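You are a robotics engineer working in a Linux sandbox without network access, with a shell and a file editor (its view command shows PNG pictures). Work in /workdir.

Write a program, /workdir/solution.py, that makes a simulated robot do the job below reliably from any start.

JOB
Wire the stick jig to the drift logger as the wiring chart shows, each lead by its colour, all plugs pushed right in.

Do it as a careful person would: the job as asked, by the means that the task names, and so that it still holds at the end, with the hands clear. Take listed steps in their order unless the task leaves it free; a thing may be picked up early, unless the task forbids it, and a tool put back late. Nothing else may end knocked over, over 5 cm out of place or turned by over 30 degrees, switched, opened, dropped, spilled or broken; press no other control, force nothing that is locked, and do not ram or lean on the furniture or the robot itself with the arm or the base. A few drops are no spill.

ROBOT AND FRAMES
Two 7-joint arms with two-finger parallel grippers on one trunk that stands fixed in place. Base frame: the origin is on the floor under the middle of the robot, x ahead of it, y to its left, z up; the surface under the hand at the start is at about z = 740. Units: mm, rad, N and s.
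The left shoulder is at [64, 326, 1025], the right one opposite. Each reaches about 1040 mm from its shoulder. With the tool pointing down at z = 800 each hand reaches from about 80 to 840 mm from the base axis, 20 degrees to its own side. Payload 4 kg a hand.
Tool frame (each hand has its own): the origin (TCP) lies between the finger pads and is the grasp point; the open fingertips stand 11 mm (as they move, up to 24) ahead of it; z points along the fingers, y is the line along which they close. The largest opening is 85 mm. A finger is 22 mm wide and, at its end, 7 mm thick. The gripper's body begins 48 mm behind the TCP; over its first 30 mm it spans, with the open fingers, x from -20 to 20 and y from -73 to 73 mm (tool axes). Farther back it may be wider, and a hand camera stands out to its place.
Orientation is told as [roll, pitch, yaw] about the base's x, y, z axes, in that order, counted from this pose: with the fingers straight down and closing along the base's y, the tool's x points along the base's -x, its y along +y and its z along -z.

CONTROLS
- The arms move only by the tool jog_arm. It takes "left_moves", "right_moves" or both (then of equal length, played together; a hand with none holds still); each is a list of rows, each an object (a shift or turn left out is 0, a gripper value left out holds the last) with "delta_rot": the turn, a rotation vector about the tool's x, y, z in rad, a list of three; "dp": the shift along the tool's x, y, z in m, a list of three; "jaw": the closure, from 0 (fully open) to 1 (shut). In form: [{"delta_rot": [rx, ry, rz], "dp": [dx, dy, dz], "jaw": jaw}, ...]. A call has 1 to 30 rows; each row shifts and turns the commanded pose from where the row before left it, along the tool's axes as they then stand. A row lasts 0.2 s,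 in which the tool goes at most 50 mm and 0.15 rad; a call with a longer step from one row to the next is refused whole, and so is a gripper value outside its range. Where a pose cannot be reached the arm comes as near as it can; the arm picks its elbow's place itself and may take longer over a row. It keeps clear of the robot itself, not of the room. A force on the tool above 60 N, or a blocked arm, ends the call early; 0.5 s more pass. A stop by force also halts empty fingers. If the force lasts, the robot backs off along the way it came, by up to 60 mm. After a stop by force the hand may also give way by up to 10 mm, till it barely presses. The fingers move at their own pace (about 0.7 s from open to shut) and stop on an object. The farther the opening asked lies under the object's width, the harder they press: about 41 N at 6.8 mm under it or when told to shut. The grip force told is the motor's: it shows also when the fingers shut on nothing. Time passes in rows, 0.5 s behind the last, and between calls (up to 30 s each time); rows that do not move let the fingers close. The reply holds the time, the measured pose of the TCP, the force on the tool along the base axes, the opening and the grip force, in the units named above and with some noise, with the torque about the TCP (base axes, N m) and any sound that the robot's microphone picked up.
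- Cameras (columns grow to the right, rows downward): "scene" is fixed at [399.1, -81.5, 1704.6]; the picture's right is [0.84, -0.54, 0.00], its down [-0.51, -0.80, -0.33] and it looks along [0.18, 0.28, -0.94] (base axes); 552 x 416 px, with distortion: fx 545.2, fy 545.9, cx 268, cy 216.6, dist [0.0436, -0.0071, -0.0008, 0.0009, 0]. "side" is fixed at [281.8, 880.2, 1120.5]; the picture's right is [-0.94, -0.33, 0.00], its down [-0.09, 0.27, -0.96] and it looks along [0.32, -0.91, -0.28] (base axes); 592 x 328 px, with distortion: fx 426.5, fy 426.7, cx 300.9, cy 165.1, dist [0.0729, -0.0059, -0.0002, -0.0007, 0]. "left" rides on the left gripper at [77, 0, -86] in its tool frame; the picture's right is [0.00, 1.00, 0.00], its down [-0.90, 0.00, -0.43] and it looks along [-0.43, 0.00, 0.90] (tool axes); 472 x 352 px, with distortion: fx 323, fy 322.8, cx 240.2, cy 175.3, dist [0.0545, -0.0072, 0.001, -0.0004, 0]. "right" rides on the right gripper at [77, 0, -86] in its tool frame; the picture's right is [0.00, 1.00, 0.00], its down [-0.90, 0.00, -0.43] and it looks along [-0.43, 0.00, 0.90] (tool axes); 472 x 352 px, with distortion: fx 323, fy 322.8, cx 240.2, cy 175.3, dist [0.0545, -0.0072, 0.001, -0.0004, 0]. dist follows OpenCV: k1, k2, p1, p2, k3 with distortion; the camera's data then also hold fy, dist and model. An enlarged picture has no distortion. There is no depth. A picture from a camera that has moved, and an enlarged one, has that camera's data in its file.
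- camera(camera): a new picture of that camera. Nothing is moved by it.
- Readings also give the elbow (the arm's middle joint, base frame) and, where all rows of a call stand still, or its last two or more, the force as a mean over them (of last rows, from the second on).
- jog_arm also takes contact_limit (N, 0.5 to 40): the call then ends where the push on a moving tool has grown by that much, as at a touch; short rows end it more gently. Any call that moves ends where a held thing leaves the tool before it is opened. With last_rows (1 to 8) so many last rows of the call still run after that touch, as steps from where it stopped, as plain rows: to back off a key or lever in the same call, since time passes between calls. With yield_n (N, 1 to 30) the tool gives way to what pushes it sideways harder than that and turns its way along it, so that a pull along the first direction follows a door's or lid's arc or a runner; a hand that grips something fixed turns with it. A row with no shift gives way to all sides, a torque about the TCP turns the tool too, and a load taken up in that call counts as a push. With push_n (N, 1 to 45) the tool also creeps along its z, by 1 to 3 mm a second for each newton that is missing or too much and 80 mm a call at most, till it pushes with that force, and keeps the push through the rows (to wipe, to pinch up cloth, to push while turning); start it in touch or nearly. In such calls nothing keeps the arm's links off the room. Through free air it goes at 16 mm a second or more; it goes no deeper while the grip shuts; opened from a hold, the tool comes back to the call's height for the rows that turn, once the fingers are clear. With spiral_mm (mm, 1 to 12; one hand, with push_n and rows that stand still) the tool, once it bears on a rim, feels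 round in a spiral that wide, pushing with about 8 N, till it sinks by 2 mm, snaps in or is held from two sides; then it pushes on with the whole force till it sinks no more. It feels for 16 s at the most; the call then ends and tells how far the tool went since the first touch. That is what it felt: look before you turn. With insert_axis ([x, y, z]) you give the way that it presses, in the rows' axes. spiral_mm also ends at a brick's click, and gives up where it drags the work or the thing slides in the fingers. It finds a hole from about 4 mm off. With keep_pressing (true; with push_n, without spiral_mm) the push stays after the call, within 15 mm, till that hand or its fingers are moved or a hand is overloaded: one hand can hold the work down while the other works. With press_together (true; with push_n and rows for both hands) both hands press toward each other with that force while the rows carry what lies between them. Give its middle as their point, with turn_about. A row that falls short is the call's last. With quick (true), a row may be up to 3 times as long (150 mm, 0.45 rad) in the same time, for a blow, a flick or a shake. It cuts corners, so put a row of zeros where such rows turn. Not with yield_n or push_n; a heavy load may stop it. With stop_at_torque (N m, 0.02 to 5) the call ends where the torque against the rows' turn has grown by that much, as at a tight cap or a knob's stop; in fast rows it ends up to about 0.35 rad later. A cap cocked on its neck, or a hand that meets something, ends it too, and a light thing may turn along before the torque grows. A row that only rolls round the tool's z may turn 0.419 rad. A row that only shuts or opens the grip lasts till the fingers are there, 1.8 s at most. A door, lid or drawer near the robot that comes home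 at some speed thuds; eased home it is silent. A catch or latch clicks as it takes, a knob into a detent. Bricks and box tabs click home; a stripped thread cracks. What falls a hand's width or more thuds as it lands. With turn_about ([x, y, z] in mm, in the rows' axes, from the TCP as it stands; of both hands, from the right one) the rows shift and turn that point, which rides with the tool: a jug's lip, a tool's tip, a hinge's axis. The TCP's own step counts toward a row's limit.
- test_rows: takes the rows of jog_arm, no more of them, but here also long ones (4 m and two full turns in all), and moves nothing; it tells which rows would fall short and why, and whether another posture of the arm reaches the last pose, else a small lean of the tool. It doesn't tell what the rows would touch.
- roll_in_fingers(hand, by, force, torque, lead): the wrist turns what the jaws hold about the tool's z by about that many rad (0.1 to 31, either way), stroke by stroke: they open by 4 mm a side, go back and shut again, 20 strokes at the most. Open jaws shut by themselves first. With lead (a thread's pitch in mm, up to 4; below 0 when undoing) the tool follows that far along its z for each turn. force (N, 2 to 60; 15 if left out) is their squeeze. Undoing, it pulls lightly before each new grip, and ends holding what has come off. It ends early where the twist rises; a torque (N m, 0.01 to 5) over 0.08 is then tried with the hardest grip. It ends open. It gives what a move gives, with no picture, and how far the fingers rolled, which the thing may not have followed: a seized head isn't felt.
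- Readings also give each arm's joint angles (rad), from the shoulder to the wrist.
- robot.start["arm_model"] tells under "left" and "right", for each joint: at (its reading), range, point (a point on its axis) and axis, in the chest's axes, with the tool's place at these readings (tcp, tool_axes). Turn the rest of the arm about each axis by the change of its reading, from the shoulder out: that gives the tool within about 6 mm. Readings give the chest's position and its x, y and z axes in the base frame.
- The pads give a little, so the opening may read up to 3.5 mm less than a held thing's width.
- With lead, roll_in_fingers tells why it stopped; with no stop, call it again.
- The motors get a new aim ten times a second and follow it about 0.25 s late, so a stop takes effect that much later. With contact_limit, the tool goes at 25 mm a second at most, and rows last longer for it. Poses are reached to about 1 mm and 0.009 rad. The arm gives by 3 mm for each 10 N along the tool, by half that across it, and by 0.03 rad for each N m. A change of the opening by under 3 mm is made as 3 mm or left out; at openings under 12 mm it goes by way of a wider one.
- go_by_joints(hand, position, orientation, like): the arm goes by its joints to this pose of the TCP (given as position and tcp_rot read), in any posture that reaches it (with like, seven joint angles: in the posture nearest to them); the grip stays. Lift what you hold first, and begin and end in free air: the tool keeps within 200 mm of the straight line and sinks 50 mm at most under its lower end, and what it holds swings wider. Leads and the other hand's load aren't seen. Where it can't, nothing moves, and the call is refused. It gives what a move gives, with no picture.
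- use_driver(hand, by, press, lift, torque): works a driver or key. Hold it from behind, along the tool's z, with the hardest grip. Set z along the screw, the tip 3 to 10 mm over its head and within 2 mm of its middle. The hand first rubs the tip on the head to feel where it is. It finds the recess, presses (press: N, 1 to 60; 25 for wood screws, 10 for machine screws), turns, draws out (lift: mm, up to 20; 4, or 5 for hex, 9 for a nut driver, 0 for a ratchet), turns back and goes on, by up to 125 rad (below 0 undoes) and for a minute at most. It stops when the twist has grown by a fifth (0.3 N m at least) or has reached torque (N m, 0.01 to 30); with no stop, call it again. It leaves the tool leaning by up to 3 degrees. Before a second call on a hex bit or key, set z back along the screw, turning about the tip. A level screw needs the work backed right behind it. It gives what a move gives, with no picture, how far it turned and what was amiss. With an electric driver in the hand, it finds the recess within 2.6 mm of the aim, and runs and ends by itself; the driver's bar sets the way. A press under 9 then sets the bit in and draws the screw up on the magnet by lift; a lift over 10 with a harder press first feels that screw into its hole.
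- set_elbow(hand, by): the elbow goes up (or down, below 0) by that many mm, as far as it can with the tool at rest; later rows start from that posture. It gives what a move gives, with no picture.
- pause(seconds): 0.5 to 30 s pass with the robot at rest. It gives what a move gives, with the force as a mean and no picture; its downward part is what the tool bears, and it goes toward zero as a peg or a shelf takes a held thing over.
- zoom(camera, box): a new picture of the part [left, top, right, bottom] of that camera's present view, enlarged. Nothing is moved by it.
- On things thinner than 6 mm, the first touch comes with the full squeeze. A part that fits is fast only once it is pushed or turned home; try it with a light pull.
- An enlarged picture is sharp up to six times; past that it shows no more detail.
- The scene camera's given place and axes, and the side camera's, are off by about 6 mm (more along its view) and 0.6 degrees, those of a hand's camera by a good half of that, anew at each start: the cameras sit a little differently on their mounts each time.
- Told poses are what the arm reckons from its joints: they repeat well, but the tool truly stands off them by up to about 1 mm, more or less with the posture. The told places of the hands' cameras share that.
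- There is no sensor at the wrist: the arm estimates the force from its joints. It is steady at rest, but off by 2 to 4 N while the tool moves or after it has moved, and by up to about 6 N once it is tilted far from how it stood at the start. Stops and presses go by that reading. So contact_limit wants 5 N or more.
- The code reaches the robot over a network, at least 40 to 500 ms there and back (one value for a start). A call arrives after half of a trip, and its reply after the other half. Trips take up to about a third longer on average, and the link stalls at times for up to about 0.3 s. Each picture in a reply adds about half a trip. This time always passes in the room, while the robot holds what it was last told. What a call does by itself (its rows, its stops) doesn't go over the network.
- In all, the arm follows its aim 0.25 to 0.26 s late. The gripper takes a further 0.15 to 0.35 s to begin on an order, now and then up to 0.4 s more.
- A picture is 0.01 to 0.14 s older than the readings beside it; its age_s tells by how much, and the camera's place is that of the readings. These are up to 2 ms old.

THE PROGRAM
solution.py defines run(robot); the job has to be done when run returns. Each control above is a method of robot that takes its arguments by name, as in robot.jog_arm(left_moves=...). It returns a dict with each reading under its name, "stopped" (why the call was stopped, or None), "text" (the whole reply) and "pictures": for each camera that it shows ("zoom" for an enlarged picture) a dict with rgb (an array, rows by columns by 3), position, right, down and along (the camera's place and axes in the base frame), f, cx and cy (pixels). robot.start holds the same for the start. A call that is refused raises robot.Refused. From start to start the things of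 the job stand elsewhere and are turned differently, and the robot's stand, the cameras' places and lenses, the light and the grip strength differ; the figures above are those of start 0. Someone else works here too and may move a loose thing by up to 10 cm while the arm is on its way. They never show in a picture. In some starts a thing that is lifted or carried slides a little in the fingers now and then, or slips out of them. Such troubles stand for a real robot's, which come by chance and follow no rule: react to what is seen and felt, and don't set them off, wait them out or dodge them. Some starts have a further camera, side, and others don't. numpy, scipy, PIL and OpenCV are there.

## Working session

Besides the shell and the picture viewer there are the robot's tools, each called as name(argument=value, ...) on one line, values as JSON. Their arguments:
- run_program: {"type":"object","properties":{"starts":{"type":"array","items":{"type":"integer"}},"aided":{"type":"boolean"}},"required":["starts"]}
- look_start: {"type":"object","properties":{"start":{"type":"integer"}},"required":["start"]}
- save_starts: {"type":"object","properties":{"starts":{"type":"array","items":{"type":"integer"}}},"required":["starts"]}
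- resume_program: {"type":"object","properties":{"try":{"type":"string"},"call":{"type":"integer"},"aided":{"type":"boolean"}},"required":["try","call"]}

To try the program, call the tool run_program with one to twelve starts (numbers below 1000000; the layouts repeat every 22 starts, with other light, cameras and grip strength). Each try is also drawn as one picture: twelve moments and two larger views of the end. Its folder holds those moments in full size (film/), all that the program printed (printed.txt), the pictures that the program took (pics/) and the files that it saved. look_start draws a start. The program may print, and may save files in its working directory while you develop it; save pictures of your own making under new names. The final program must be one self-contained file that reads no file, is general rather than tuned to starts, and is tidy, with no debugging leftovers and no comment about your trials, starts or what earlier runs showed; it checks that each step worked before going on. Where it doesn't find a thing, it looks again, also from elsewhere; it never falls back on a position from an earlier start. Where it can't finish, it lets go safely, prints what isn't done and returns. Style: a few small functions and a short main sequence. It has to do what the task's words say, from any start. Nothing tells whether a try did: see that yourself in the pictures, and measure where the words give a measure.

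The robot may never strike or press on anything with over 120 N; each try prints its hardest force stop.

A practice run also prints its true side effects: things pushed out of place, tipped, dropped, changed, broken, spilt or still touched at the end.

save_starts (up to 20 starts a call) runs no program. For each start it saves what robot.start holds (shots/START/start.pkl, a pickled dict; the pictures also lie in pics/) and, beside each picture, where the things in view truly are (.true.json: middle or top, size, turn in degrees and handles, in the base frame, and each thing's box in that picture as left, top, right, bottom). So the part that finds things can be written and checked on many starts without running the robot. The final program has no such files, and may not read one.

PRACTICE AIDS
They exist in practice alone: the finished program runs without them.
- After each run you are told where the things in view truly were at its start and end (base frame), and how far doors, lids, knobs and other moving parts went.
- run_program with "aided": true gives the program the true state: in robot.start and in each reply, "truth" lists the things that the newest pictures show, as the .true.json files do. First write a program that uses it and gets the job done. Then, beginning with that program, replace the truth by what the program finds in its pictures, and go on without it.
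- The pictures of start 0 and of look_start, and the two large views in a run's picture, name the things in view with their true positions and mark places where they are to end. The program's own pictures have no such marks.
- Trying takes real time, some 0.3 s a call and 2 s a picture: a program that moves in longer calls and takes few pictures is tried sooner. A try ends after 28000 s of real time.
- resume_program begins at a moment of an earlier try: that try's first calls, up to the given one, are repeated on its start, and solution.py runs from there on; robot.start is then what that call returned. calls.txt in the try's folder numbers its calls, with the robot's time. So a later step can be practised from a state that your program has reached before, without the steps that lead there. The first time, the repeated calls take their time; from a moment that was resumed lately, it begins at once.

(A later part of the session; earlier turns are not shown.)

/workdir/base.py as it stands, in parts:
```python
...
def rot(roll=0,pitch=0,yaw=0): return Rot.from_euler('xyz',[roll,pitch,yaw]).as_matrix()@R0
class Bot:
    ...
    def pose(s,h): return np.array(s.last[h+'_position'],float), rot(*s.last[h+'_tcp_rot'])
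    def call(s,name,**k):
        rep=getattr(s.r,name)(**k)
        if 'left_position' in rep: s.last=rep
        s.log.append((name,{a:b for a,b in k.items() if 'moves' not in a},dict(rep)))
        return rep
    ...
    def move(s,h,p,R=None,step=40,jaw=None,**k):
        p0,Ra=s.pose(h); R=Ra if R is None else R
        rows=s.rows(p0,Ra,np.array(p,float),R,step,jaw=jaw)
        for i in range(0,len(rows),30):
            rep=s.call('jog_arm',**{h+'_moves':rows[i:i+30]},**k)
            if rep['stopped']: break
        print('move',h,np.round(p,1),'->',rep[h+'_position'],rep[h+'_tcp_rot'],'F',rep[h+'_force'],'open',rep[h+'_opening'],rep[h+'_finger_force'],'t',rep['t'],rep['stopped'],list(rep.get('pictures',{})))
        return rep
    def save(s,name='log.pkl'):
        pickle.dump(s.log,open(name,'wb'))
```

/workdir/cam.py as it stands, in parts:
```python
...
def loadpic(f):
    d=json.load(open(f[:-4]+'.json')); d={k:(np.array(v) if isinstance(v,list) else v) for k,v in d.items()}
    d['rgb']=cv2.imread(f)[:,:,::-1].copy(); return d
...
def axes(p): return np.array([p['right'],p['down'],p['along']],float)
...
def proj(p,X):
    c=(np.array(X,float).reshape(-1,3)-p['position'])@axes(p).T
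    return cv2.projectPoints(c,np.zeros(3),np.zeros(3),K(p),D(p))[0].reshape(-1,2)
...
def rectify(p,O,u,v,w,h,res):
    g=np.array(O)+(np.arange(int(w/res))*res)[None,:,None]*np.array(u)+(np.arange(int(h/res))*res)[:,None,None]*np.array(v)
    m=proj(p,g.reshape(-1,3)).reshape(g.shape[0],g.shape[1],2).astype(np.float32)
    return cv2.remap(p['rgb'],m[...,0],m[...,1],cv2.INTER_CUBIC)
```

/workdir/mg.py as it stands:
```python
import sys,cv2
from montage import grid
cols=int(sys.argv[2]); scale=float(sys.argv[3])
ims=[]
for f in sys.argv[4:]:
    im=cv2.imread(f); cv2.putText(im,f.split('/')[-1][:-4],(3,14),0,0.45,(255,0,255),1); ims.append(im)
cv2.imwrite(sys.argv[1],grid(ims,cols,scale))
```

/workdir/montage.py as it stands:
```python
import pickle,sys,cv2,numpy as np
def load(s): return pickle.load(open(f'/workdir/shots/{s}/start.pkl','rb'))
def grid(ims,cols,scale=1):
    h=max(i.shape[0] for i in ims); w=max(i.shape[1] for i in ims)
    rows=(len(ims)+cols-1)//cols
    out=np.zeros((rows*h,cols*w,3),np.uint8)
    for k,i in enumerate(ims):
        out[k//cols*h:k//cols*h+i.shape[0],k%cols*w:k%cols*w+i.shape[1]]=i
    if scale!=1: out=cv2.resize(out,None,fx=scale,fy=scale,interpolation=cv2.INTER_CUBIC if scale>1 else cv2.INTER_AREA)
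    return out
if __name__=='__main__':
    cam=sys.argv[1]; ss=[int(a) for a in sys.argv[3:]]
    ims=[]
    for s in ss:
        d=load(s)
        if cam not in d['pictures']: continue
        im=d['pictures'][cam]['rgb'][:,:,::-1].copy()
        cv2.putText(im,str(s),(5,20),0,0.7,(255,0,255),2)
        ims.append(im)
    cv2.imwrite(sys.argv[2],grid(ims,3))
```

```bash
cd /workdir; R=$(ls -d runs/* | tail -1); head -36 $R/printed.txt | cut -c1-220 | tail -32; python3 mg.py tmp/a.png 4 0.85 $(ls $R/pics/*.png | grep -v 000_)
```

```text
move right [ 500 -100 1000] -> [499.9, -99.4, 1000.4] [-0.004, -0.002, -0.997] F [2.3, 0.5, 0.4] open 0.0 32.0 t 16.8 None []
move right [729.7 177.7 889.9] -> [729.4, 177.6, 889.7] [-0.004, 0.874, -2.0] F [0.3, 0.9, -0.6] open 16.8 0.1 t 20.4 None []
move right [729.7 177.7 832.9] -> [730.0, 177.8, 832.9] [-0.004, 0.874, -2.0] F [0.0, 0.8, 0.1] open 16.8 0.0 t 21.6 None []
    t: 23.8 | position: [730.1, 176.6, 830.0] | tcp_rot: [-0.003, 0.873, -2.0] | force: [-0.1, 0.5, -0.7] | mean force: [-1.73, 1.1, -0.13] | moment: [0.15, -0.19, 0.09] | opening: 16.8 | finger_force: 0.0
    t: 25.2 | position: [730.2, 176.8, 829.4] | tcp_rot: [-0.004, 0.877, -2.0] | force: [-2.2, 0.0, 2.0] | mean force: [-2.29, 0.0, 1.91] | moment: [0.16, -0.31, -0.01] | opening: 17.2 | finger_force: 0.1
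    t: 26.6 | position: [730.4, 176.9, 829.4] | tcp_rot: [-0.003, 0.88, -1.998] | force: [-2.9, -2.0, 5.3] | mean force: [-2.73, -1.77, 5.05] | moment: [0.22, -0.21, 0.14] | opening: 17.2 | finger_force: 1.3
    t: 28.1 | position: [730.6, 177.0, 829.4] | tcp_rot: [-0.003, 0.881, -1.997] | force: [-3.4, -2.6, 7.1] | mean force: [-3.36, -2.38, 7.03] | moment: [0.23, -0.18, 0.16] | opening: 17.2 | finger_force: 0.9
    t: 29.5 | position: [730.7, 177.1, 829.3] | tcp_rot: [-0.002, 0.883, -1.997] | force: [-3.5, -3.8, 10.7] | mean force: [-3.58, -3.77, 10.52] | moment: [0.21, -0.15, 0.2] | opening: 17.2 | finger_force: 1.2
    t: 30.9 | position: [730.7, 177.1, 829.2] | tcp_rot: [-0.002, 0.888, -1.995] | force: [-5.4, -3.4, 13.5] | mean force: [-5.54, -3.53, 13.51] | moment: [0.28, -0.18, 0.12] | opening: 17.2 | finger_force: 1.5
    t: 32.4 | position: [730.7, 177.0, 829.2] | tcp_rot: [0.0, 0.89, -1.995] | force: [-6.3, -4.9, 16.3] | mean force: [-6.23, -4.92, 16.28] | moment: [0.3, -0.18, 0.14] | opening: 17.2 | finger_force: 1.5
    t: 33.8 | position: [730.8, 176.9, 829.1] | tcp_rot: [0.0, 0.892, -1.995] | force: [-7.4, -6.0, 19.4] | mean force: [-7.52, -6.13, 19.18] | moment: [0.28, -0.12, 0.17] | opening: 17.2 | finger_force: 1.4
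move left [603.  340.5 850. ] -> [602.5, 340.0, 848.8] [0.011, 0.002, 1.524] F [-0.1, -0.7, -0.6] open 25.2 0.1 t 35.2 None []
move left [603.  340.5 765. ] -> [603.5, 340.5, 765.2] [0.0, -0.004, 1.517] F [0.3, -0.6, 0.2] open 25.2 0.0 t 36.4 None []
move left [603.  340.5 820. ] -> [603.9, 340.3, 819.1] [0.005, 0.002, 1.517] F [0.6, 0.5, -2.0] open 12.0 40.7 t 39.6 None []
move left [615.2 227.  811.9] -> [614.6, 227.0, 811.5] [-0.524, -0.003, 0.191] F [1.5, 1.9, -2.0] open 12.0 40.9 t 42.6 None []
move left [644.7 232.5 791.9] -> [645.3, 232.6, 792.7] [-0.524, 0.002, 0.178] F [0.2, 0.3, -1.3] open 12.0 40.7 t 44.2 None []
0 [-28.5   0.3   1.2] [0.34, 0.87, -1.3] [-7.41, -6.27, 18.84] [730.9, 177.1, 829.1] []
1 [-27.3  -0.3   0.9] [1.34, 0.95, -0.84] [-7.38, -6.22, 18.8] [730.9, 177.1, 829.1] []
2 [-25.4   0.    1. ] [0.93, 0.46, -1.3] [-7.38, -6.18, 18.83] [730.9, 177.1, 829.1] []
3 [-24.7   0.1   1.4] [0.95, 0.41, -1.82] [-7.33, -6.19, 18.79] [731.0, 177.1, 829.0] []
4 [-23.8   0.    0.6] [1.42, 0.82, -1.6] [-7.29, -6.15, 18.75] [731.0, 177.1, 829.0] []
5 [-22.2   0.2   1.1] [0.74, 1.07, -1.26] [-7.17, -6.05, 18.69] [731.0, 177.1, 829.1] []
6 [-21.4   0.2   0.5] [-0.17, 0.81, -1.51] [-6.96, -5.94, 18.68] [731.1, 177.1, 829.1] []
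7 [-21.3   0.2   0.5] [-2.17, 1.03, -1.62] [-6.75, -5.83, 18.68] [731.2, 177.2, 829.1] []
8 [-20.5   0.   -0.1] [-3.26, 0.55, -2.36] [-6.39, -5.61, 18.56] [731.3, 177.2, 829.1] []
9 [-19.3   0.1  -0.2] [-4.16, 0.26, -2.62] [-6.26, -5.55, 18.56] [731.4, 177.4, 829.1] []
10 [-18.3   0.1  -0.2] [-4.41, 0.26, -2.92] [-6.26, -5.55, 18.56] [731.4, 177.4, 829.1] []
11 [-15.5  -0.1  -0.3] [-2.69, 0.57, -4.38] [-6.43, -5.65, 18.71] [731.4, 177.5, 829.1] []
12 [-15.2  -0.2  -0.2] [-3.49, 1.02, -5.06] [-6.3, -5.55, 18.61] [731.4, 177.5, 829.1] []
13 [-15.   -0.1  -0.2] [-6.22, 1.33, -4.48] [-6.03, -5.42, 18.53] [731.5, 177.5, 829.1] []
14 [-14.    0.   -0.1] [-7.76, 1.43, -4.27] [-5.89, -5.32, 18.45] [731.5, 177.5, 829.1] []
15 [-13.7   0.   -0.1] [-8.59, 1.47, -3.87] [-5.78, -5.26, 18.43] [731.5, 177.5, 829.1] []
```

View /workdir/tmp/a.png

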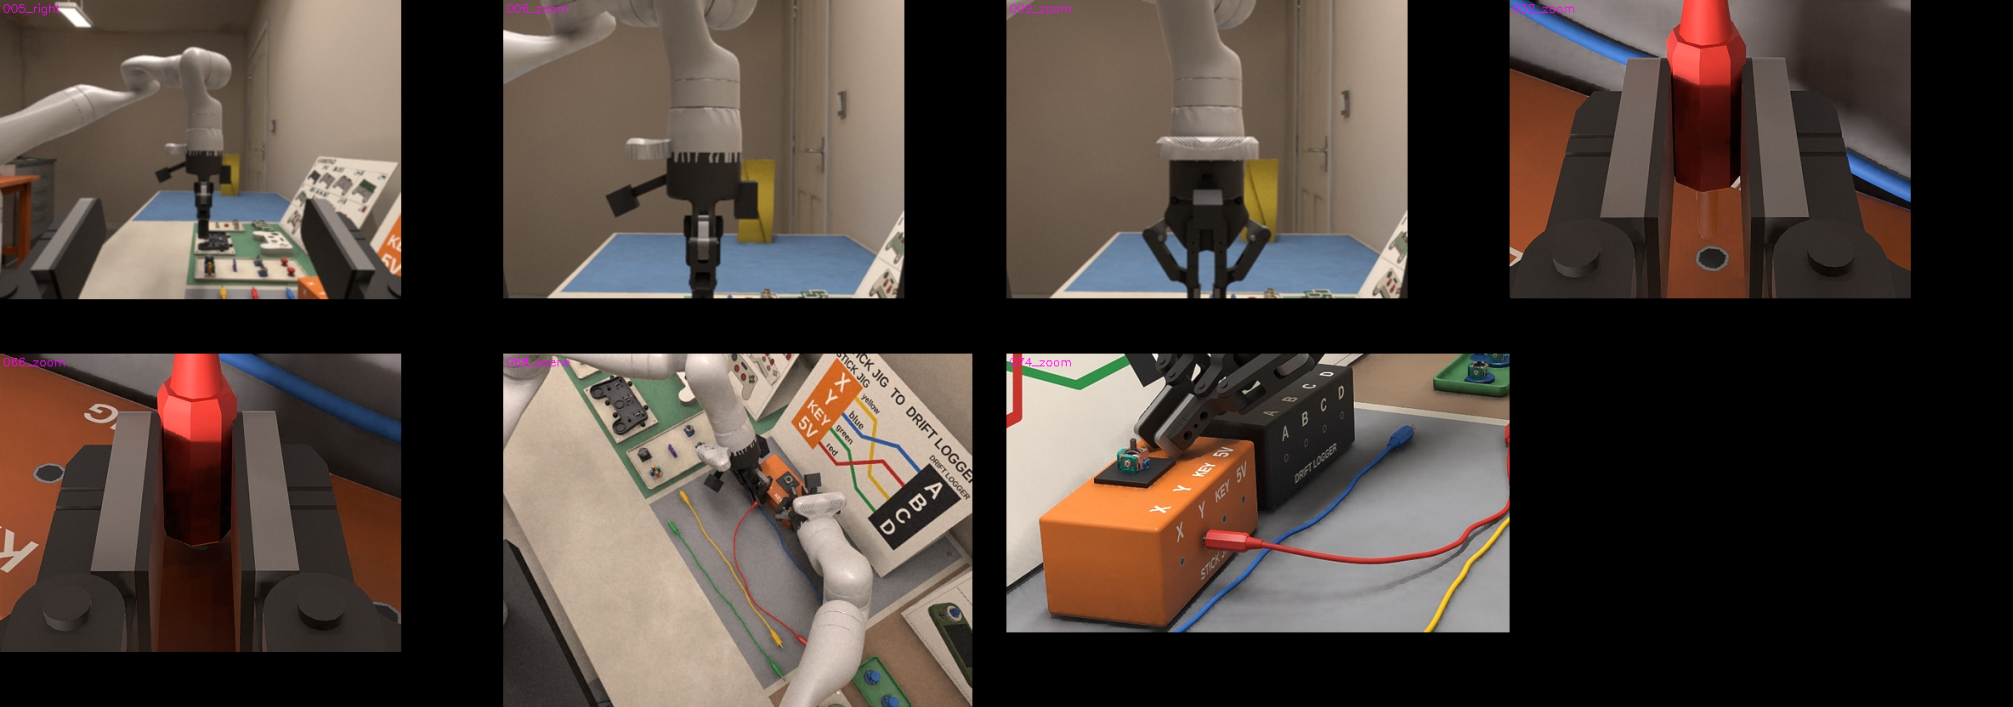

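```bash
cd /workdir; cat > t2.py <<'EOF'
from cam import *
ims=[]
for f in ('006_zoom','009_zoom'):
    p=loadpic(f'runs/006_start0/pics/{f}.png')
    im=rectify(p,[500-120,340,880+340],[1,0,0],[0,0,-1],220,340,0.4)[:,:,::-1].copy()
    im=np.clip((im/255.)**0.6*255,0,255).astype(np.uint8)
    for x in range(-120,100,20):
        cv2.line(im,(int((x+120)/.4),0),(int((x+120)/.4),900),(0,200,0) if x else (0,0,255),1); cv2.putText(im,str(x),(int((x+120)/.4)+1,12),0,0.4,(0,0,0),1)
    for z in range(0,340,20):
        cv2.line(im,(0,int((340-z)/.4)),(600,int((340-z)/.4)),(0,200,0),1); cv2.putText(im,str(z),(0,int((340-z)/.4)-2),0,0.4,(0,0,0),1)
    ims.append(im)
cv2.imwrite('tmp/a.png',np.hstack(ims))
EOF
python3 t2.py
```

```text
(no output)
```

View /workdir/tmp/a.png

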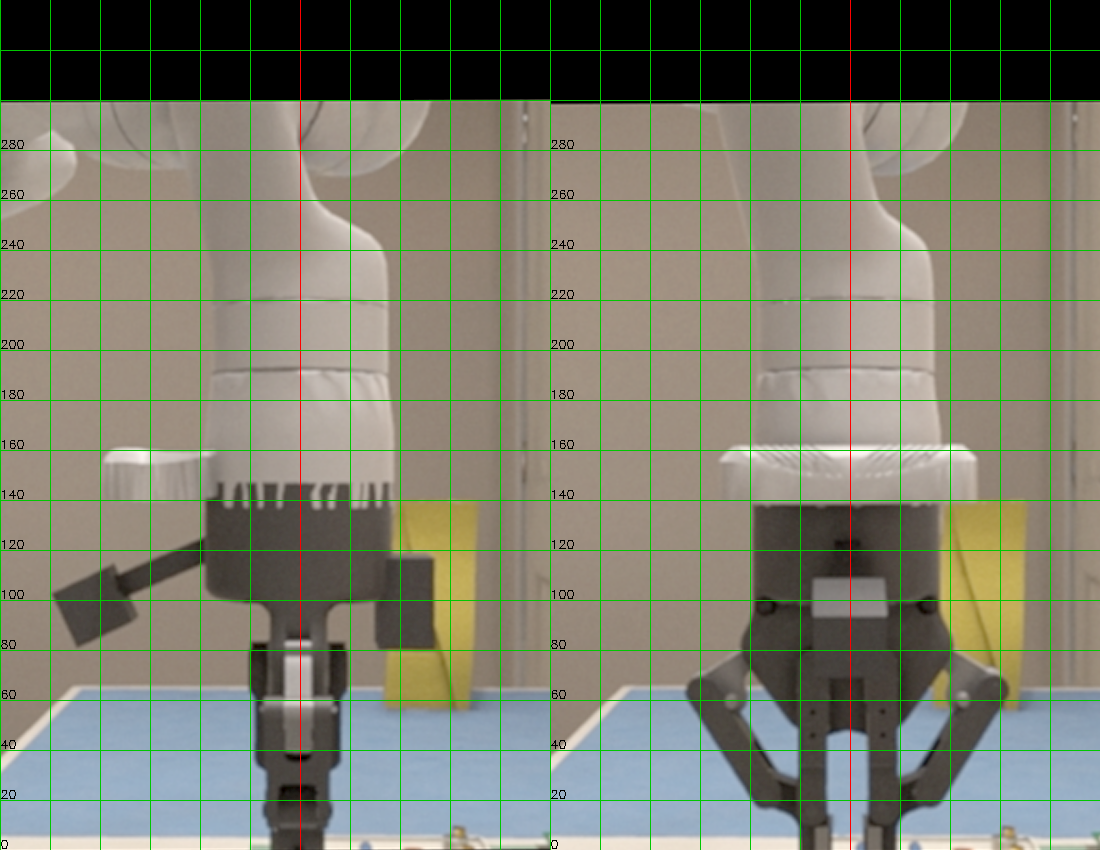

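```bash
cd /workdir
cat > handmodel.py <<'EOF'
import numpy as np
from scipy.spatial import cKDTree
from base import *
def box(x0,x1,y0,y1,z0,z1,st=5):
    g=np.stack(np.meshgrid(*[np.linspace(a,b,int(abs(b-a)/st)+2) for a,b in((x0,x1),(y0,y1),(z0,z1))],indexing='ij'),-1)
    m=np.ones(g.shape[:3],bool); m[1:-1,1:-1,1:-1]=False
    return g[m]
def hand(op=12):
    e=(op-12)/2; P=[]
    for sg in(-1,1):
        P+=[box(-11,11,sg*(6+e),sg*(13+e),-13,24),box(-8,8,sg*(13+e),sg*(20+e),-13,17)]
    for z in np.arange(-18,-101,-4.):
        w=np.interp(-z,[18,60,68,82,100],[38+e,63+e/2,63+e/2,43,38]); t=np.interp(-z,[18,35,60,83,100],[14,18,20,20,15])
        P.append(box(-t,t,-w,w,z,z))
    for z in np.arange(-100,-330,-6.):
        r=np.interp(-z,[100,190,250,290],[38,38,38,58]); a=np.linspace(0,6.28,40); P.append(np.c_[r*np.cos(a),r*np.sin(a),np.full(40,z)])
    P+=[box(-54,-30,-16,16,-118,-80),box(65,99,-14,14,-114,-82),box(35,70,-5,5,-124,-104),box(35,79,-46,46,-160,-140)]
    return np.vstack(P)
if __name__=='__main__':
    H=hand(24); up=np.array([0,0,1.])
    # frame: x=depth, y=-s, z=height above socket
    for roll in (30,):
      Ri=rot(-np.radians(roll),0,0); I=(H-[0,0,19])@Ri.T+[-15,0,0]; T=cKDTree(I)
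      res=[]
      for op in (0,):
       G=hand(op)
       for tilt in (30,35,40,45,50):
        for az in (45,50,55,60,65,70,75):
         for spin in (0,30,60,90,120,150,180,-30,-60,-90,-120,-150):
          t=np.radians(tilt); dr=np.array([np.cos(np.radians(az)),np.sin(np.radians(az)),0])
          z=np.sin(t)*dr-np.cos(t)*up; x=np.cos(t)*dr+np.sin(t)*up; R=np.c_[x,np.cross(z,x),z]@Rot.from_rotvec([0,0,np.radians(spin)]).as_matrix()
          Q=G@R.T; k=np.argmin(Q[:,2]); Q=Q-Q[k]
          if G[k,2]<20: continue
          Q=Q+[52,0,31]
          d=T.query(Q)[0].min(); low=Q[G[:,2]<-15,2].min()-31
          w=np.array([725,265,806])-334*z; reach=np.linalg.norm(w-[64,-334,1025])
          chart=((798+0.52*(Q[:,2]+35))-(Q[:,0]+715)).min()*0.89
          if reach<722: res.append((round(d),tilt,az,spin,round(low),round(reach),round(chart)))
      res.sort(reverse=True)
      for r in res[:25]: print(roll,r)
      print([r for r in res if r[3]==0][:6]);print([r for r in res if r[3]==90][:6]);print([r for r in res if r[3]==-90][:6])
EOF
python3 handmodel.py
```

```text
30 (33, 45, 75, 90, 12, 705, 14)
30 (29, 40, 75, 90, 16, 722, 16)
30 (28, 45, 70, 90, 12, 692, 23)
30 (25, 40, 70, 90, 16, 710, 24)
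30 (24, 45, 65, 90, 12, 681, 32)
30 (22, 40, 65, 90, 16, 700, 33)
30 (21, 35, 65, 90, 20, 721, 32)
30 (20, 45, 60, 90, 12, 671, 41)
30 (18, 40, 60, 90, 16, 692, 40)
30 (17, 35, 60, 90, 20, 714, 39)
30 (15, 45, 55, 90, 12, 664, 42)
30 (14, 40, 55, 90, 16, 685, 41)
30 (14, 35, 65, 60, 21, 721, 39)
30 (14, 35, 65, -120, 21, 721, 42)
30 (14, 35, 55, 90, 20, 709, 40)
30 (13, 50, 75, 120, 9, 691, 29)
30 (13, 50, 75, -60, 9, 691, 55)
30 (13, 35, 60, 60, 21, 714, 42)
30 (13, 35, 60, -120, 21, 714, 42)
30 (12, 45, 75, 120, 13, 705, 31)
30 (12, 45, 75, -60, 13, 705, 54)
30 (12, 40, 75, 60, 17, 722, 32)
30 (12, 40, 75, -120, 17, 722, 43)
30 (12, 40, 70, 60, 17, 710, 37)
30 (12, 40, 70, -120, 17, 710, 43)
[(1, 50, 75, 0, 25, 691, 45), (1, 50, 70, 0, 25, 676, 51), (1, 50, 65, 0, 25, 664, 51), (1, 50, 55, 0, 25, 645, 53), (1, 45, 75, 0, 28, 705, 46), (1, 45, 70, 0, 28, 692, 51)]
[(33, 45, 75, 90, 12, 705, 14), (29, 40, 75, 90, 16, 722, 16), (28, 45, 70, 90, 12, 692, 23), (25, 40, 70, 90, 16, 710, 24), (24, 45, 65, 90, 12, 681, 32), (22, 40, 65, 90, 16, 700, 33)]
[(11, 45, 75, -90, 12, 705, 58), (11, 40, 75, -90, 16, 722, 58), (9, 45, 70, -90, 12, 692, 58), (8, 40, 70, -90, 16, 710, 58), (5, 45, 65, -90, 12, 681, 58), (5, 40, 65, -90, 16, 700, 58)]
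```

```bash
cd /workdir; cat > main_explore.py <<'EOF'
def brief(r,h):
    t=[l.replace(h+'_','') for l in r['text'].split('\n') if not l.startswith(('chest','right' if h=='left' else 'left')) and 'elbow' not in l and 'moment' not in l]
    print('   ',' | '.join(t))
def plugs(r,c):
    print('   T',[(t['name'],t['centre'],t['yaw'],t['tilt']) for t in r['truth'] if t['name'] in (c+' plug','stick jig')])
def run(robot):
    b=Bot(robot); h='left'; up=np.array([0,0,1.])
    b.move('left',[560,340,900],rot(0,0,1.0),jaw=0.7)
    b.move('right',[520,-100,1000],rot(0,0,-2.2),jaw=1)
    yaw=np.radians(11); a=np.array([np.cos(yaw),np.sin(yaw),0]); l=np.array([a[1],-a[0],0]); M=np.array([679.8,213.4,774.5])
    az=yaw+np.radians(62); dr=np.array([np.cos(az),np.sin(az),0]); t=np.radians(42)
    z=np.sin(t)*dr-np.cos(t)*up; x=np.cos(t)*dr+np.sin(t)*up; Rh=np.c_[np.cross(z,x),-x,z]
    for col,g,gy,s in (('red',[603,342],1.571-0.052,46.5),('yellow',[541,343],1.571,-46.5)):
        tip=M+a*52+l*s; tip[2]=806
        P=tip-Rh@np.array([0,7,24])
        r=b.move('right',P+up*60,Rh); brief(r,'right')
        b.move('right',P+up*3,Rh)
        r=b.call('jog_arm',right_moves=[{'dp':(Rh.T@-up*0.003).tolist()}]*12+[{},{}]); brief(r,'right')
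        b.move(h,g+[850],rot(0,0,gy),jaw=0.7)
        b.move(h,g+[765],rot(0,0,gy))
        b.call('jog_arm',left_moves=[{'jaw':1.0}])
        b.move(h,g+[820],rot(0,0,gy))
        R=Rot.from_rotvec(-a*np.radians(30)).as_matrix()@rot(0,0,yaw)
        S=M+l*s-R[:,2]*19.3
        b.move(h,S-a*60+up*20,R)
        b.move(h,S-a*29,R)
        b.call('zoom',camera=h,box=[160,190,320,310])
        for i in range(22):
            r=b.call('jog_arm',left_moves=[{'dp':[-0.0015,0,0]},{},{}])
            p,_=b.pose(h)
            print(i,np.round([(p-S)@a,(p-S)@l,(p-S)[2]],1),np.round(r['left_mean force'],0),np.round(r['right_mean force']),r['right_position'][0],[x for x in r['text'].split('\n') if 'sound' in x or 'click' in x or 'stop' in x])
            if i%3==2 and i>6: b.call('zoom',camera=h,box=[200,240,280,300])
            if np.array(r['left_mean force'])@a<-33: break
        r=b.call('camera',camera='scene'); plugs(r,col)
        r=b.call('jog_arm',left_moves=[{'dp':[0.003,0,0]}]*4+[{},{}]); brief(r,h)
        r=b.call('jog_arm',left_moves=[{'jaw':0.74}])
        p,R=b.pose(h)
        b.move(h,p-R[:,2]*60-a*10)
        b.move(h,M+l*s+up*80+a*65,rot(0,0,yaw),jaw=0) if 0 else None
        b.move(h,p+[-50,100,200])
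        r=b.call('zoom',camera='side',box=[180,180,280,250]); plugs(r,col)
        b.call('jog_arm',right_moves=[{'dp':(Rh.T@up*0.012).tolist()}]*8)
    b.save()
EOF
cat base.py main_explore.py > solution.py
```

```text
(no output)
```

run_program(starts=[0], aided=true)

```text
start 0: the program ran to its end; ended at 118 s after 90 calls; force stops 0; side effects: none; picture: runs/007_start0/film.png
truly, at the start (base frame, mm): yellow lead middle [541.0, 155.0, 742.0]; yellow plug middle [541.0, 345.0, 746.0], turned -180.0 degrees; yellow plug middle [542.0, -34.0, 746.0], turned -180.0 degrees; blue lead middle [670.0, 154.0, 742.0]; blue plug middle [673.0, 343.0, 746.0], turned 179.0 degrees; blue plug middle [666.0, -36.0, 746.0], turned 179.0 degrees; green lead middle [495.0, 105.0, 742.0]; green plug middle [484.0, 294.0, 746.0], turned -176.0 degrees; green plug middle [508.0, -84.0, 746.0], turned -176.0 degrees; red lead middle [593.0, 153.0, 742.0]; red plug middle [603.0, 343.0, 746.0], turned 177.0 degrees; red plug middle [584.0, -36.0, 746.0], turned 177.0 degrees; lock ring middle [542.0, -221.0, 773.0], turned -90.0 degrees; button pad middle [517.0, 427.0, 755.0], turned -90.0 degrees; menu key strip middle [577.0, 454.0, 754.0], turned -90.0 degrees; direction pad middle [517.0, 481.0, 754.0], turned -90.0 degrees
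truly, at the end (base frame, mm): yellow lead middle [556.0, 134.0, 750.0]; yellow plug middle [666.0, 261.0, 774.0], turned 100.0 degrees; yellow plug middle [537.0, -47.0, 746.0], turned -171.0 degrees; blue lead middle [670.0, 154.0, 742.0]; blue plug middle [674.0, 343.0, 746.0], turned 179.0 degrees; blue plug middle [667.0, -36.0, 746.0], turned 179.0 degrees; green lead middle [495.0, 105.0, 742.0]; green plug middle [484.0, 294.0, 746.0], turned -176.0 degrees; green plug middle [508.0, -84.0, 746.0], turned -176.0 degrees; red lead middle [564.0, 70.0, 750.0]; red plug middle [677.0, 169.0, 773.0], turned 98.0 degrees; red plug middle [588.0, -94.0, 746.0], turned -152.0 degrees; stick jig middle [723.0, 224.0, 785.0], turned -80.0 degrees; wiring chart middle [895.0, 167.0, 873.0], turned -89.0 degrees; red thumb cap middle [703.0, 428.0, 751.0], turned -90.0 degrees; plug-in stick module middle [639.0, 427.0, 756.0], turned -90.0 degrees
5, 0.0, -1.5] open 12.0 40.5 t 75.3 None []
move left [610.2 257.1 811.2] -> [609.8, 256.7, 811.0] [-0.524, -0.005, 0.197] F [1.2, 0.5, -1.1] open 11.6 41.2 t 78.5 None []
move left [640.6 263.  791.2] -> [641.1, 263.0, 790.9] [-0.525, 0.002, 0.182] F [-0.6, 0.0, -1.9] open 11.6 41.1 t 79.3 None []
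0 [-27.1  -0.   -0. ] [-1.  1. -2.] [-9. -8. 26.] 719.9 []
1 [-25.8   0.1  -0.4] [-1.  1. -2.] [-9. -8. 25.] 720.0 []
2 [-24.   -0.1  -0.1] [-1.  1. -2.] [-9. -8. 25.] 720.1 []
3 [-22.6  -0.5   0.4] [-0.  1. -1.] [-9. -8. 26.] 720.1 []
4 [-21.1  -0.4   0.2] [-0.  1. -1.] [-9. -8. 26.] 720.1 []
5 [-19.8   0.2  -0.1] [-1.  1. -1.] [-9. -8. 26.] 720.2 []
6 [-19.    0.6  -0.6] [-3. -0. -2.] [-8. -8. 25.] 720.6 []
7 [-17.7   0.6  -0.6] [-3. -0. -2.] [-8. -7. 25.] 720.6 []
8 [-16.5   0.8  -0.5] [-5. -1. -2.] [-8. -7. 25.] 720.6 []
9 [-16.    0.7  -0.5] [-6. -0. -2.] [-8. -7. 25.] 720.6 []
10 [-13.8   0.7  -0.7] [-4. -1. -3.] [-8. -7. 25.] 720.6 []
11 [-12.9   0.7  -0.9] [-6. -1. -3.] [-8. -7. 25.] 720.7 []
12 [-12.1   0.4  -0.7] [-8. -1. -2.] [-8. -7. 25.] 720.7 []
13 [-11.7   0.4  -0.6] [-10.  -1.  -1.] [-8. -7. 25.] 720.8 []
14 [-11.1   0.5  -0.2] [-12.  -2.  -1.] [-7. -6. 25.] 720.9 []
15 [-10.6   0.5  -0.4] [-13.  -0.  -1.] [-7. -6. 25.] 721.0 []
16 [-10.1   0.4  -0.4] [-15.  -1.  -1.] [-7. -6. 25.] 721.1 []
17 [-8.1  0.2 -0.1] [-14.  -1.  -1.] [-5. -6. 26.] 721.4 []
18 [-7.7  0.2  0.2] [-17.  -0.   0.] [-4. -5. 25.] 721.8 []
19 [-4.7 -1.4 -1. ] [-17.   2.  -1.] [-0. -1. 23.] 724.0 []
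20 [-4.6 -1.4 -0.9] [-20.   2.   1.] [ 0. -1. 23.] 724.1 []
21 [-4.5 -1.5 -0.8] [-23.   2.   1.] [ 1. -1. 22.] 724.3 []
   T [('yellow plug', [666.0, 261.0, 774.0], 100.0, 90), ('yellow plug', [537.0, -47.0, 746.0], -171.0, 90), ('stick jig', [723.0, 224.0, 785.0], -80.0, 0)]
    t: 109.8 | position: [664.0, 268.8, 790.1] | tcp_rot: [-0.529, 0.002, 0.183] | force: [4.5, 1.8, -7.1] | mean force: [4.55, 1.9, -6.91] | opening: 11.6 | finger_force: 40.7 | joint angles: [2.407, -1.464, 1.677, 1.347, 1.037, 1.134, 2.464] | left joints allow a turn about the tool's z of: [0.698, -6.283]
move left [648.5 296.8 842.3] -> [646.2, 294.8, 843.2] [-0.529, 0.002, 0.19] F [0.9, 1.1, -2.2] open 22.4 0.0 t 112.9 None []
move left [613.8 368.9 990.5] -> [614.5, 367.8, 990.7] [-0.529, 0.004, 0.188] F [0.9, -0.7, -2.5] open 22.4 0.1 t 115.3 None []
   T [('yellow plug', [666.0, 261.0, 774.0], 100.0, 90), ('yellow plug', [537.0, -47.0, 746.0], -171.0, 90), ('stick jig', [723.0, 224.0, 785.0], -80.0, 0)]
```

```bash
cd /workdir; R=$(ls -d runs/* | tail -1); grep -v '^move' $R/printed.txt | cut -c1-330 | head -34; python3 mg.py tmp/a.png 5 0.6 $(ls $R/pics/*.png | grep -v 000_)
```

```text
    t: 9.3 | position: [736.3, 169.2, 889.0] | tcp_rot: [-0.739, 0.0, 2.852] | force: [1.1, 1.0, -0.2] | opening: 0.0 | finger_force: 33.1 | joint angles: [0.532, 1.143, 0.278, 0.702, -0.981, 0.963, -0.321] | right joints allow a turn about the tool's z of: [2.793, -3.665]
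    t: 13.8 | position: [737.1, 166.8, 826.0] | tcp_rot: [-0.754, 0.005, 2.85] | force: [-13.1, -9.0, 29.0] | mean force: [-13.2, -9.06, 28.77] | opening: 0.0 | finger_force: 33.1 | joint angles: [0.51, 1.21, 0.204, 0.77, -1.021, 0.846, -0.19] | right joints allow a turn about the tool's z of: [2.793, -3.84]
0 [-27.6  -0.   -0.4] [ 0.  0. -2.] [-13.  -9.  29.] 737.3 []
1 [-26.   -0.   -0.7] [ 0.  0. -2.] [-13.  -9.  29.] 737.3 []
2 [-25.   -0.1  -0.3] [ 0.  1. -2.] [-13.  -9.  29.] 737.3 []
3 [-23.7   0.6  -0.7] [-0.  1. -1.] [-13.  -9.  29.] 737.3 []
4 [-21.3  -0.1  -0.5] [-0.  0. -2.] [-13.  -9.  29.] 737.3 []
5 [-20.1   0.2  -0.6] [-1. -1. -3.] [-13.  -9.  29.] 737.3 []
6 [-19.5   0.2  -0.7] [-2. -2. -2.] [-13.  -9.  28.] 737.3 []
7 [-18.6   0.3  -0.5] [-4. -1. -2.] [-12.  -9.  28.] 737.4 []
8 [-17.8   0.3  -0.4] [-5. -1. -2.] [-12.  -9.  28.] 737.4 []
9 [-15.    0.4  -0.7] [-4. -0. -1.] [-12.  -9.  28.] 737.4 []
10 [-14.4   0.3  -0.6] [-5.  0.  0.] [-12.  -9.  28.] 737.4 []
11 [-14.1   0.4  -0.3] [-9.  1.  1.] [-12.  -9.  28.] 737.6 []
12 [-13.9   0.4  -0.2] [-10.   0.   1.] [-11.  -8.  28.] 737.8 []
13 [-13.4   0.4   0.1] [-13.   0.   2.] [-10.  -8.  28.] 738.1 []
14 [-13.3   0.4   0.3] [-15.   2.   2.] [-10.  -8.  28.] 738.3 []
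15 [-12.7   0.5   0.8] [-18.   2.   4.] [-8. -7. 28.] 738.7 []
16 [-12.2   0.6   1. ] [-21.   2.   5.] [-7. -6. 28.] 739.2 []
17 [-11.8   0.6   1.4] [-22.   2.   5.] [-6. -6. 28.] 740.0 []
18 [-11.5   0.5   1.5] [-25.   3.   7.] [-5. -5. 27.] 740.2 []
19 [-10.9   0.8   1.8] [-28.   3.   8.] [-4. -5. 27.] 740.8 []
20 [-10.4   0.9   2.1] [-29.   3.   8.] [-3. -5. 27.] 741.3 []
21 [-9.6  1.1  2.7] [-31.   2.   9.] [-0. -4. 26.] 742.0 []
   T [('red plug', [679.0, 166.0, 777.0], 101.0, 89), ('red plug', [587.0, -93.0, 746.0], -161.0, 90), ('stick jig', [722.0, 222.0, 786.0], -78.0, 3)]
    t: 54.1 | position: [675.1, 173.8, 790.9] | tcp_rot: [-0.52, 0.0, 0.194] | force: [-7.7, -0.6, 0.9] | mean force: [-7.77, -0.56, 0.78] | opening: 12.0 | finger_force: 40.9 | joint angles: [2.58, -1.449, 1.702, 1.333, 1.082, 1.063, 2.295] | left joints allow a turn about the tool's z of: [0.698, -6.283]
   T [('red plug', [676.0, 165.0, 774.0], 101.0, 91), ('red plug', [587.0, -93.0, 746.0], -161.0, 90), ('stick jig', [720.0, 222.0, 785.0], -78.0, 0)]
    t: 63.4 | position: [719.6, 258.3, 889.3] | tcp_rot: [-0.731, 0.002, 2.843] | force: [1.3, 0.6, 0.1] | opening: 0.0 | finger_force: 32.8 | joint angles: [0.632, 1.269, 0.312, 0.405, -0.88, 0.995, -0.606] | right joints allow a turn about the tool's z of: [2.443, -3.665]
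    t: 67.8 | position: [719.7, 260.1, 825.8] | tcp_rot: [-0.764, -0.002, 2.85] | force: [-9.8, -9.1, 24.9] | mean force: [-9.9, -9.0, 24.82] | opening: 0.0 | finger_force: 32.7 | joint angles: [0.618, 1.323, 0.227, 0.506, -0.923, 0.857, -0.456] | right joints allow a turn about the tool's z of: [2.618, -3.665]
0 [-27.1  -0.   -0. ] [-1.  1. -2.] [-9. -8. 26.] 719.9 []
1 [-25.8   0.1  -0.4] [-1.  1. -2.] [-9. -8. 25.] 720.0 []
2 [-24.   -0.1  -0.1] [-1.  1. -2.] [-9. -8. 25.] 720.1 []
3 [-22.6  -0.5   0.4] [-0.  1. -1.] [-9. -8. 26.] 720.1 []
4 [-21.1  -0.4   0.2] [-0.  1. -1.] [-9. -8. 26.] 720.1 []
```

View /workdir/tmp/a.png

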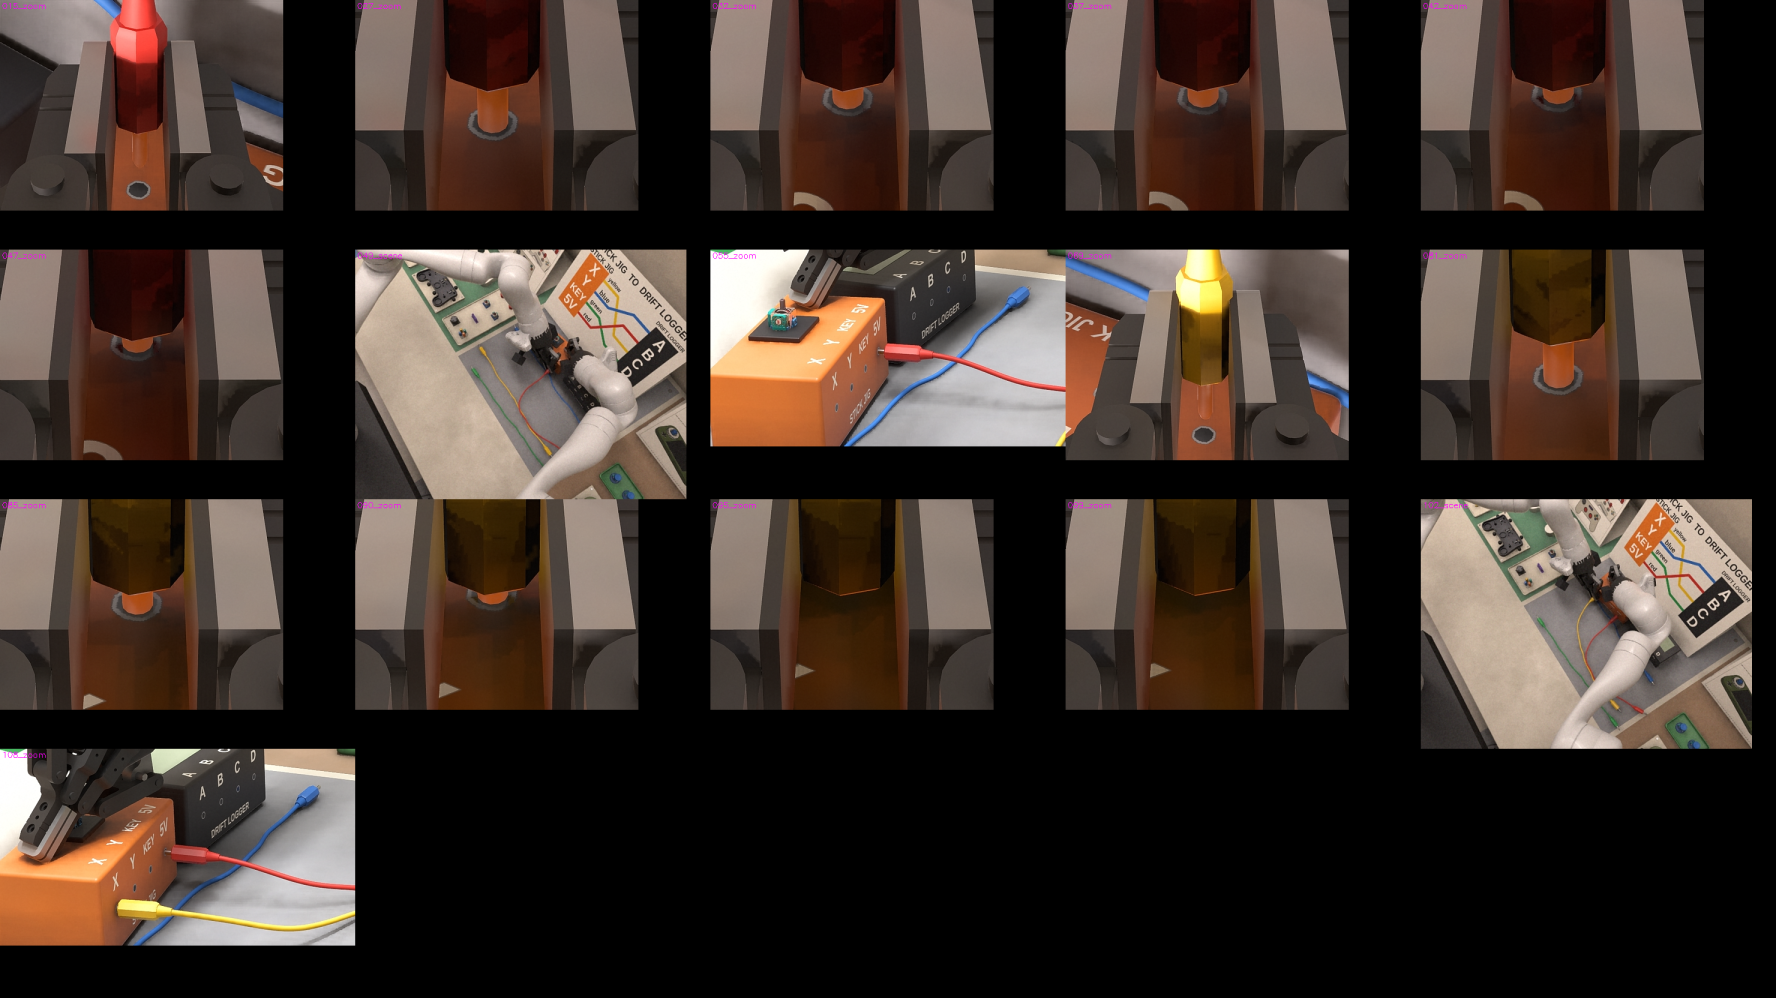

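```bash
cd /workdir
cat > t3.py <<'EOF'
from cam import *
from montage import load,grid
from base import rot
ims=[]
for s in (0,3,4,7):
    d=load(s); p=d['pictures']['left']; R=rot(*d['left_tcp_rot']); P=np.array(d['left_position'])
    print(np.round(R.T@(p['position']-P),2),np.round(axes(p)@R,4).tolist(),p['f'],p['cx'],p['cy'],p['rgb'].shape)
    im=cv2.resize(np.clip((p['rgb'][210:352,330:472,::-1]/255.)**0.55*255,0,255).astype(np.uint8),None,fx=4,fy=4,interpolation=cv2.INTER_CUBIC)
    for x in(-11,11):
      for y in (42.6,49.1):
        for z in (11,-26.5):
            u=(proj(p,P+R@[x,y,z])[0]-[330,210]+0.5)*4
            cv2.circle(im,tuple(u.astype(int)),3,(0,0,255),-1)
    ims.append(im)
cv2.imwrite('tmp/a.png',grid(ims,4,0.8))
EOF
python3 t3.py
```

```text
[ 76.9    0.17 -86.2 ] [[-0.0009, 1.0, -0.0004], [-0.9032, -0.001, -0.429], [-0.429, -0.0, 0.9033]] 323.0 240.2 175.3 (352, 472, 3)
[ 76.9   -0.25 -86.  ] [[-0.0018, 1.0, 0.0], [-0.9028, -0.0016, -0.43], [-0.43, -0.0009, 0.9028]] 323.0 240.2 175.3 (352, 472, 3)
[ 76.53  -0.17 -86.35] [[0.0025, 1.0, -0.0002], [-0.903, 0.0021, -0.4297], [-0.4297, 0.0013, 0.903]] 323.0 240.2 175.3 (352, 472, 3)
[ 77.13  -0.25 -86.05] [[0.0016, 1.0, 0.0008], [-0.903, 0.0017, -0.4299], [-0.4299, -0.0, 0.903]] 323.0 240.2 175.3 (352, 472, 3)
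```

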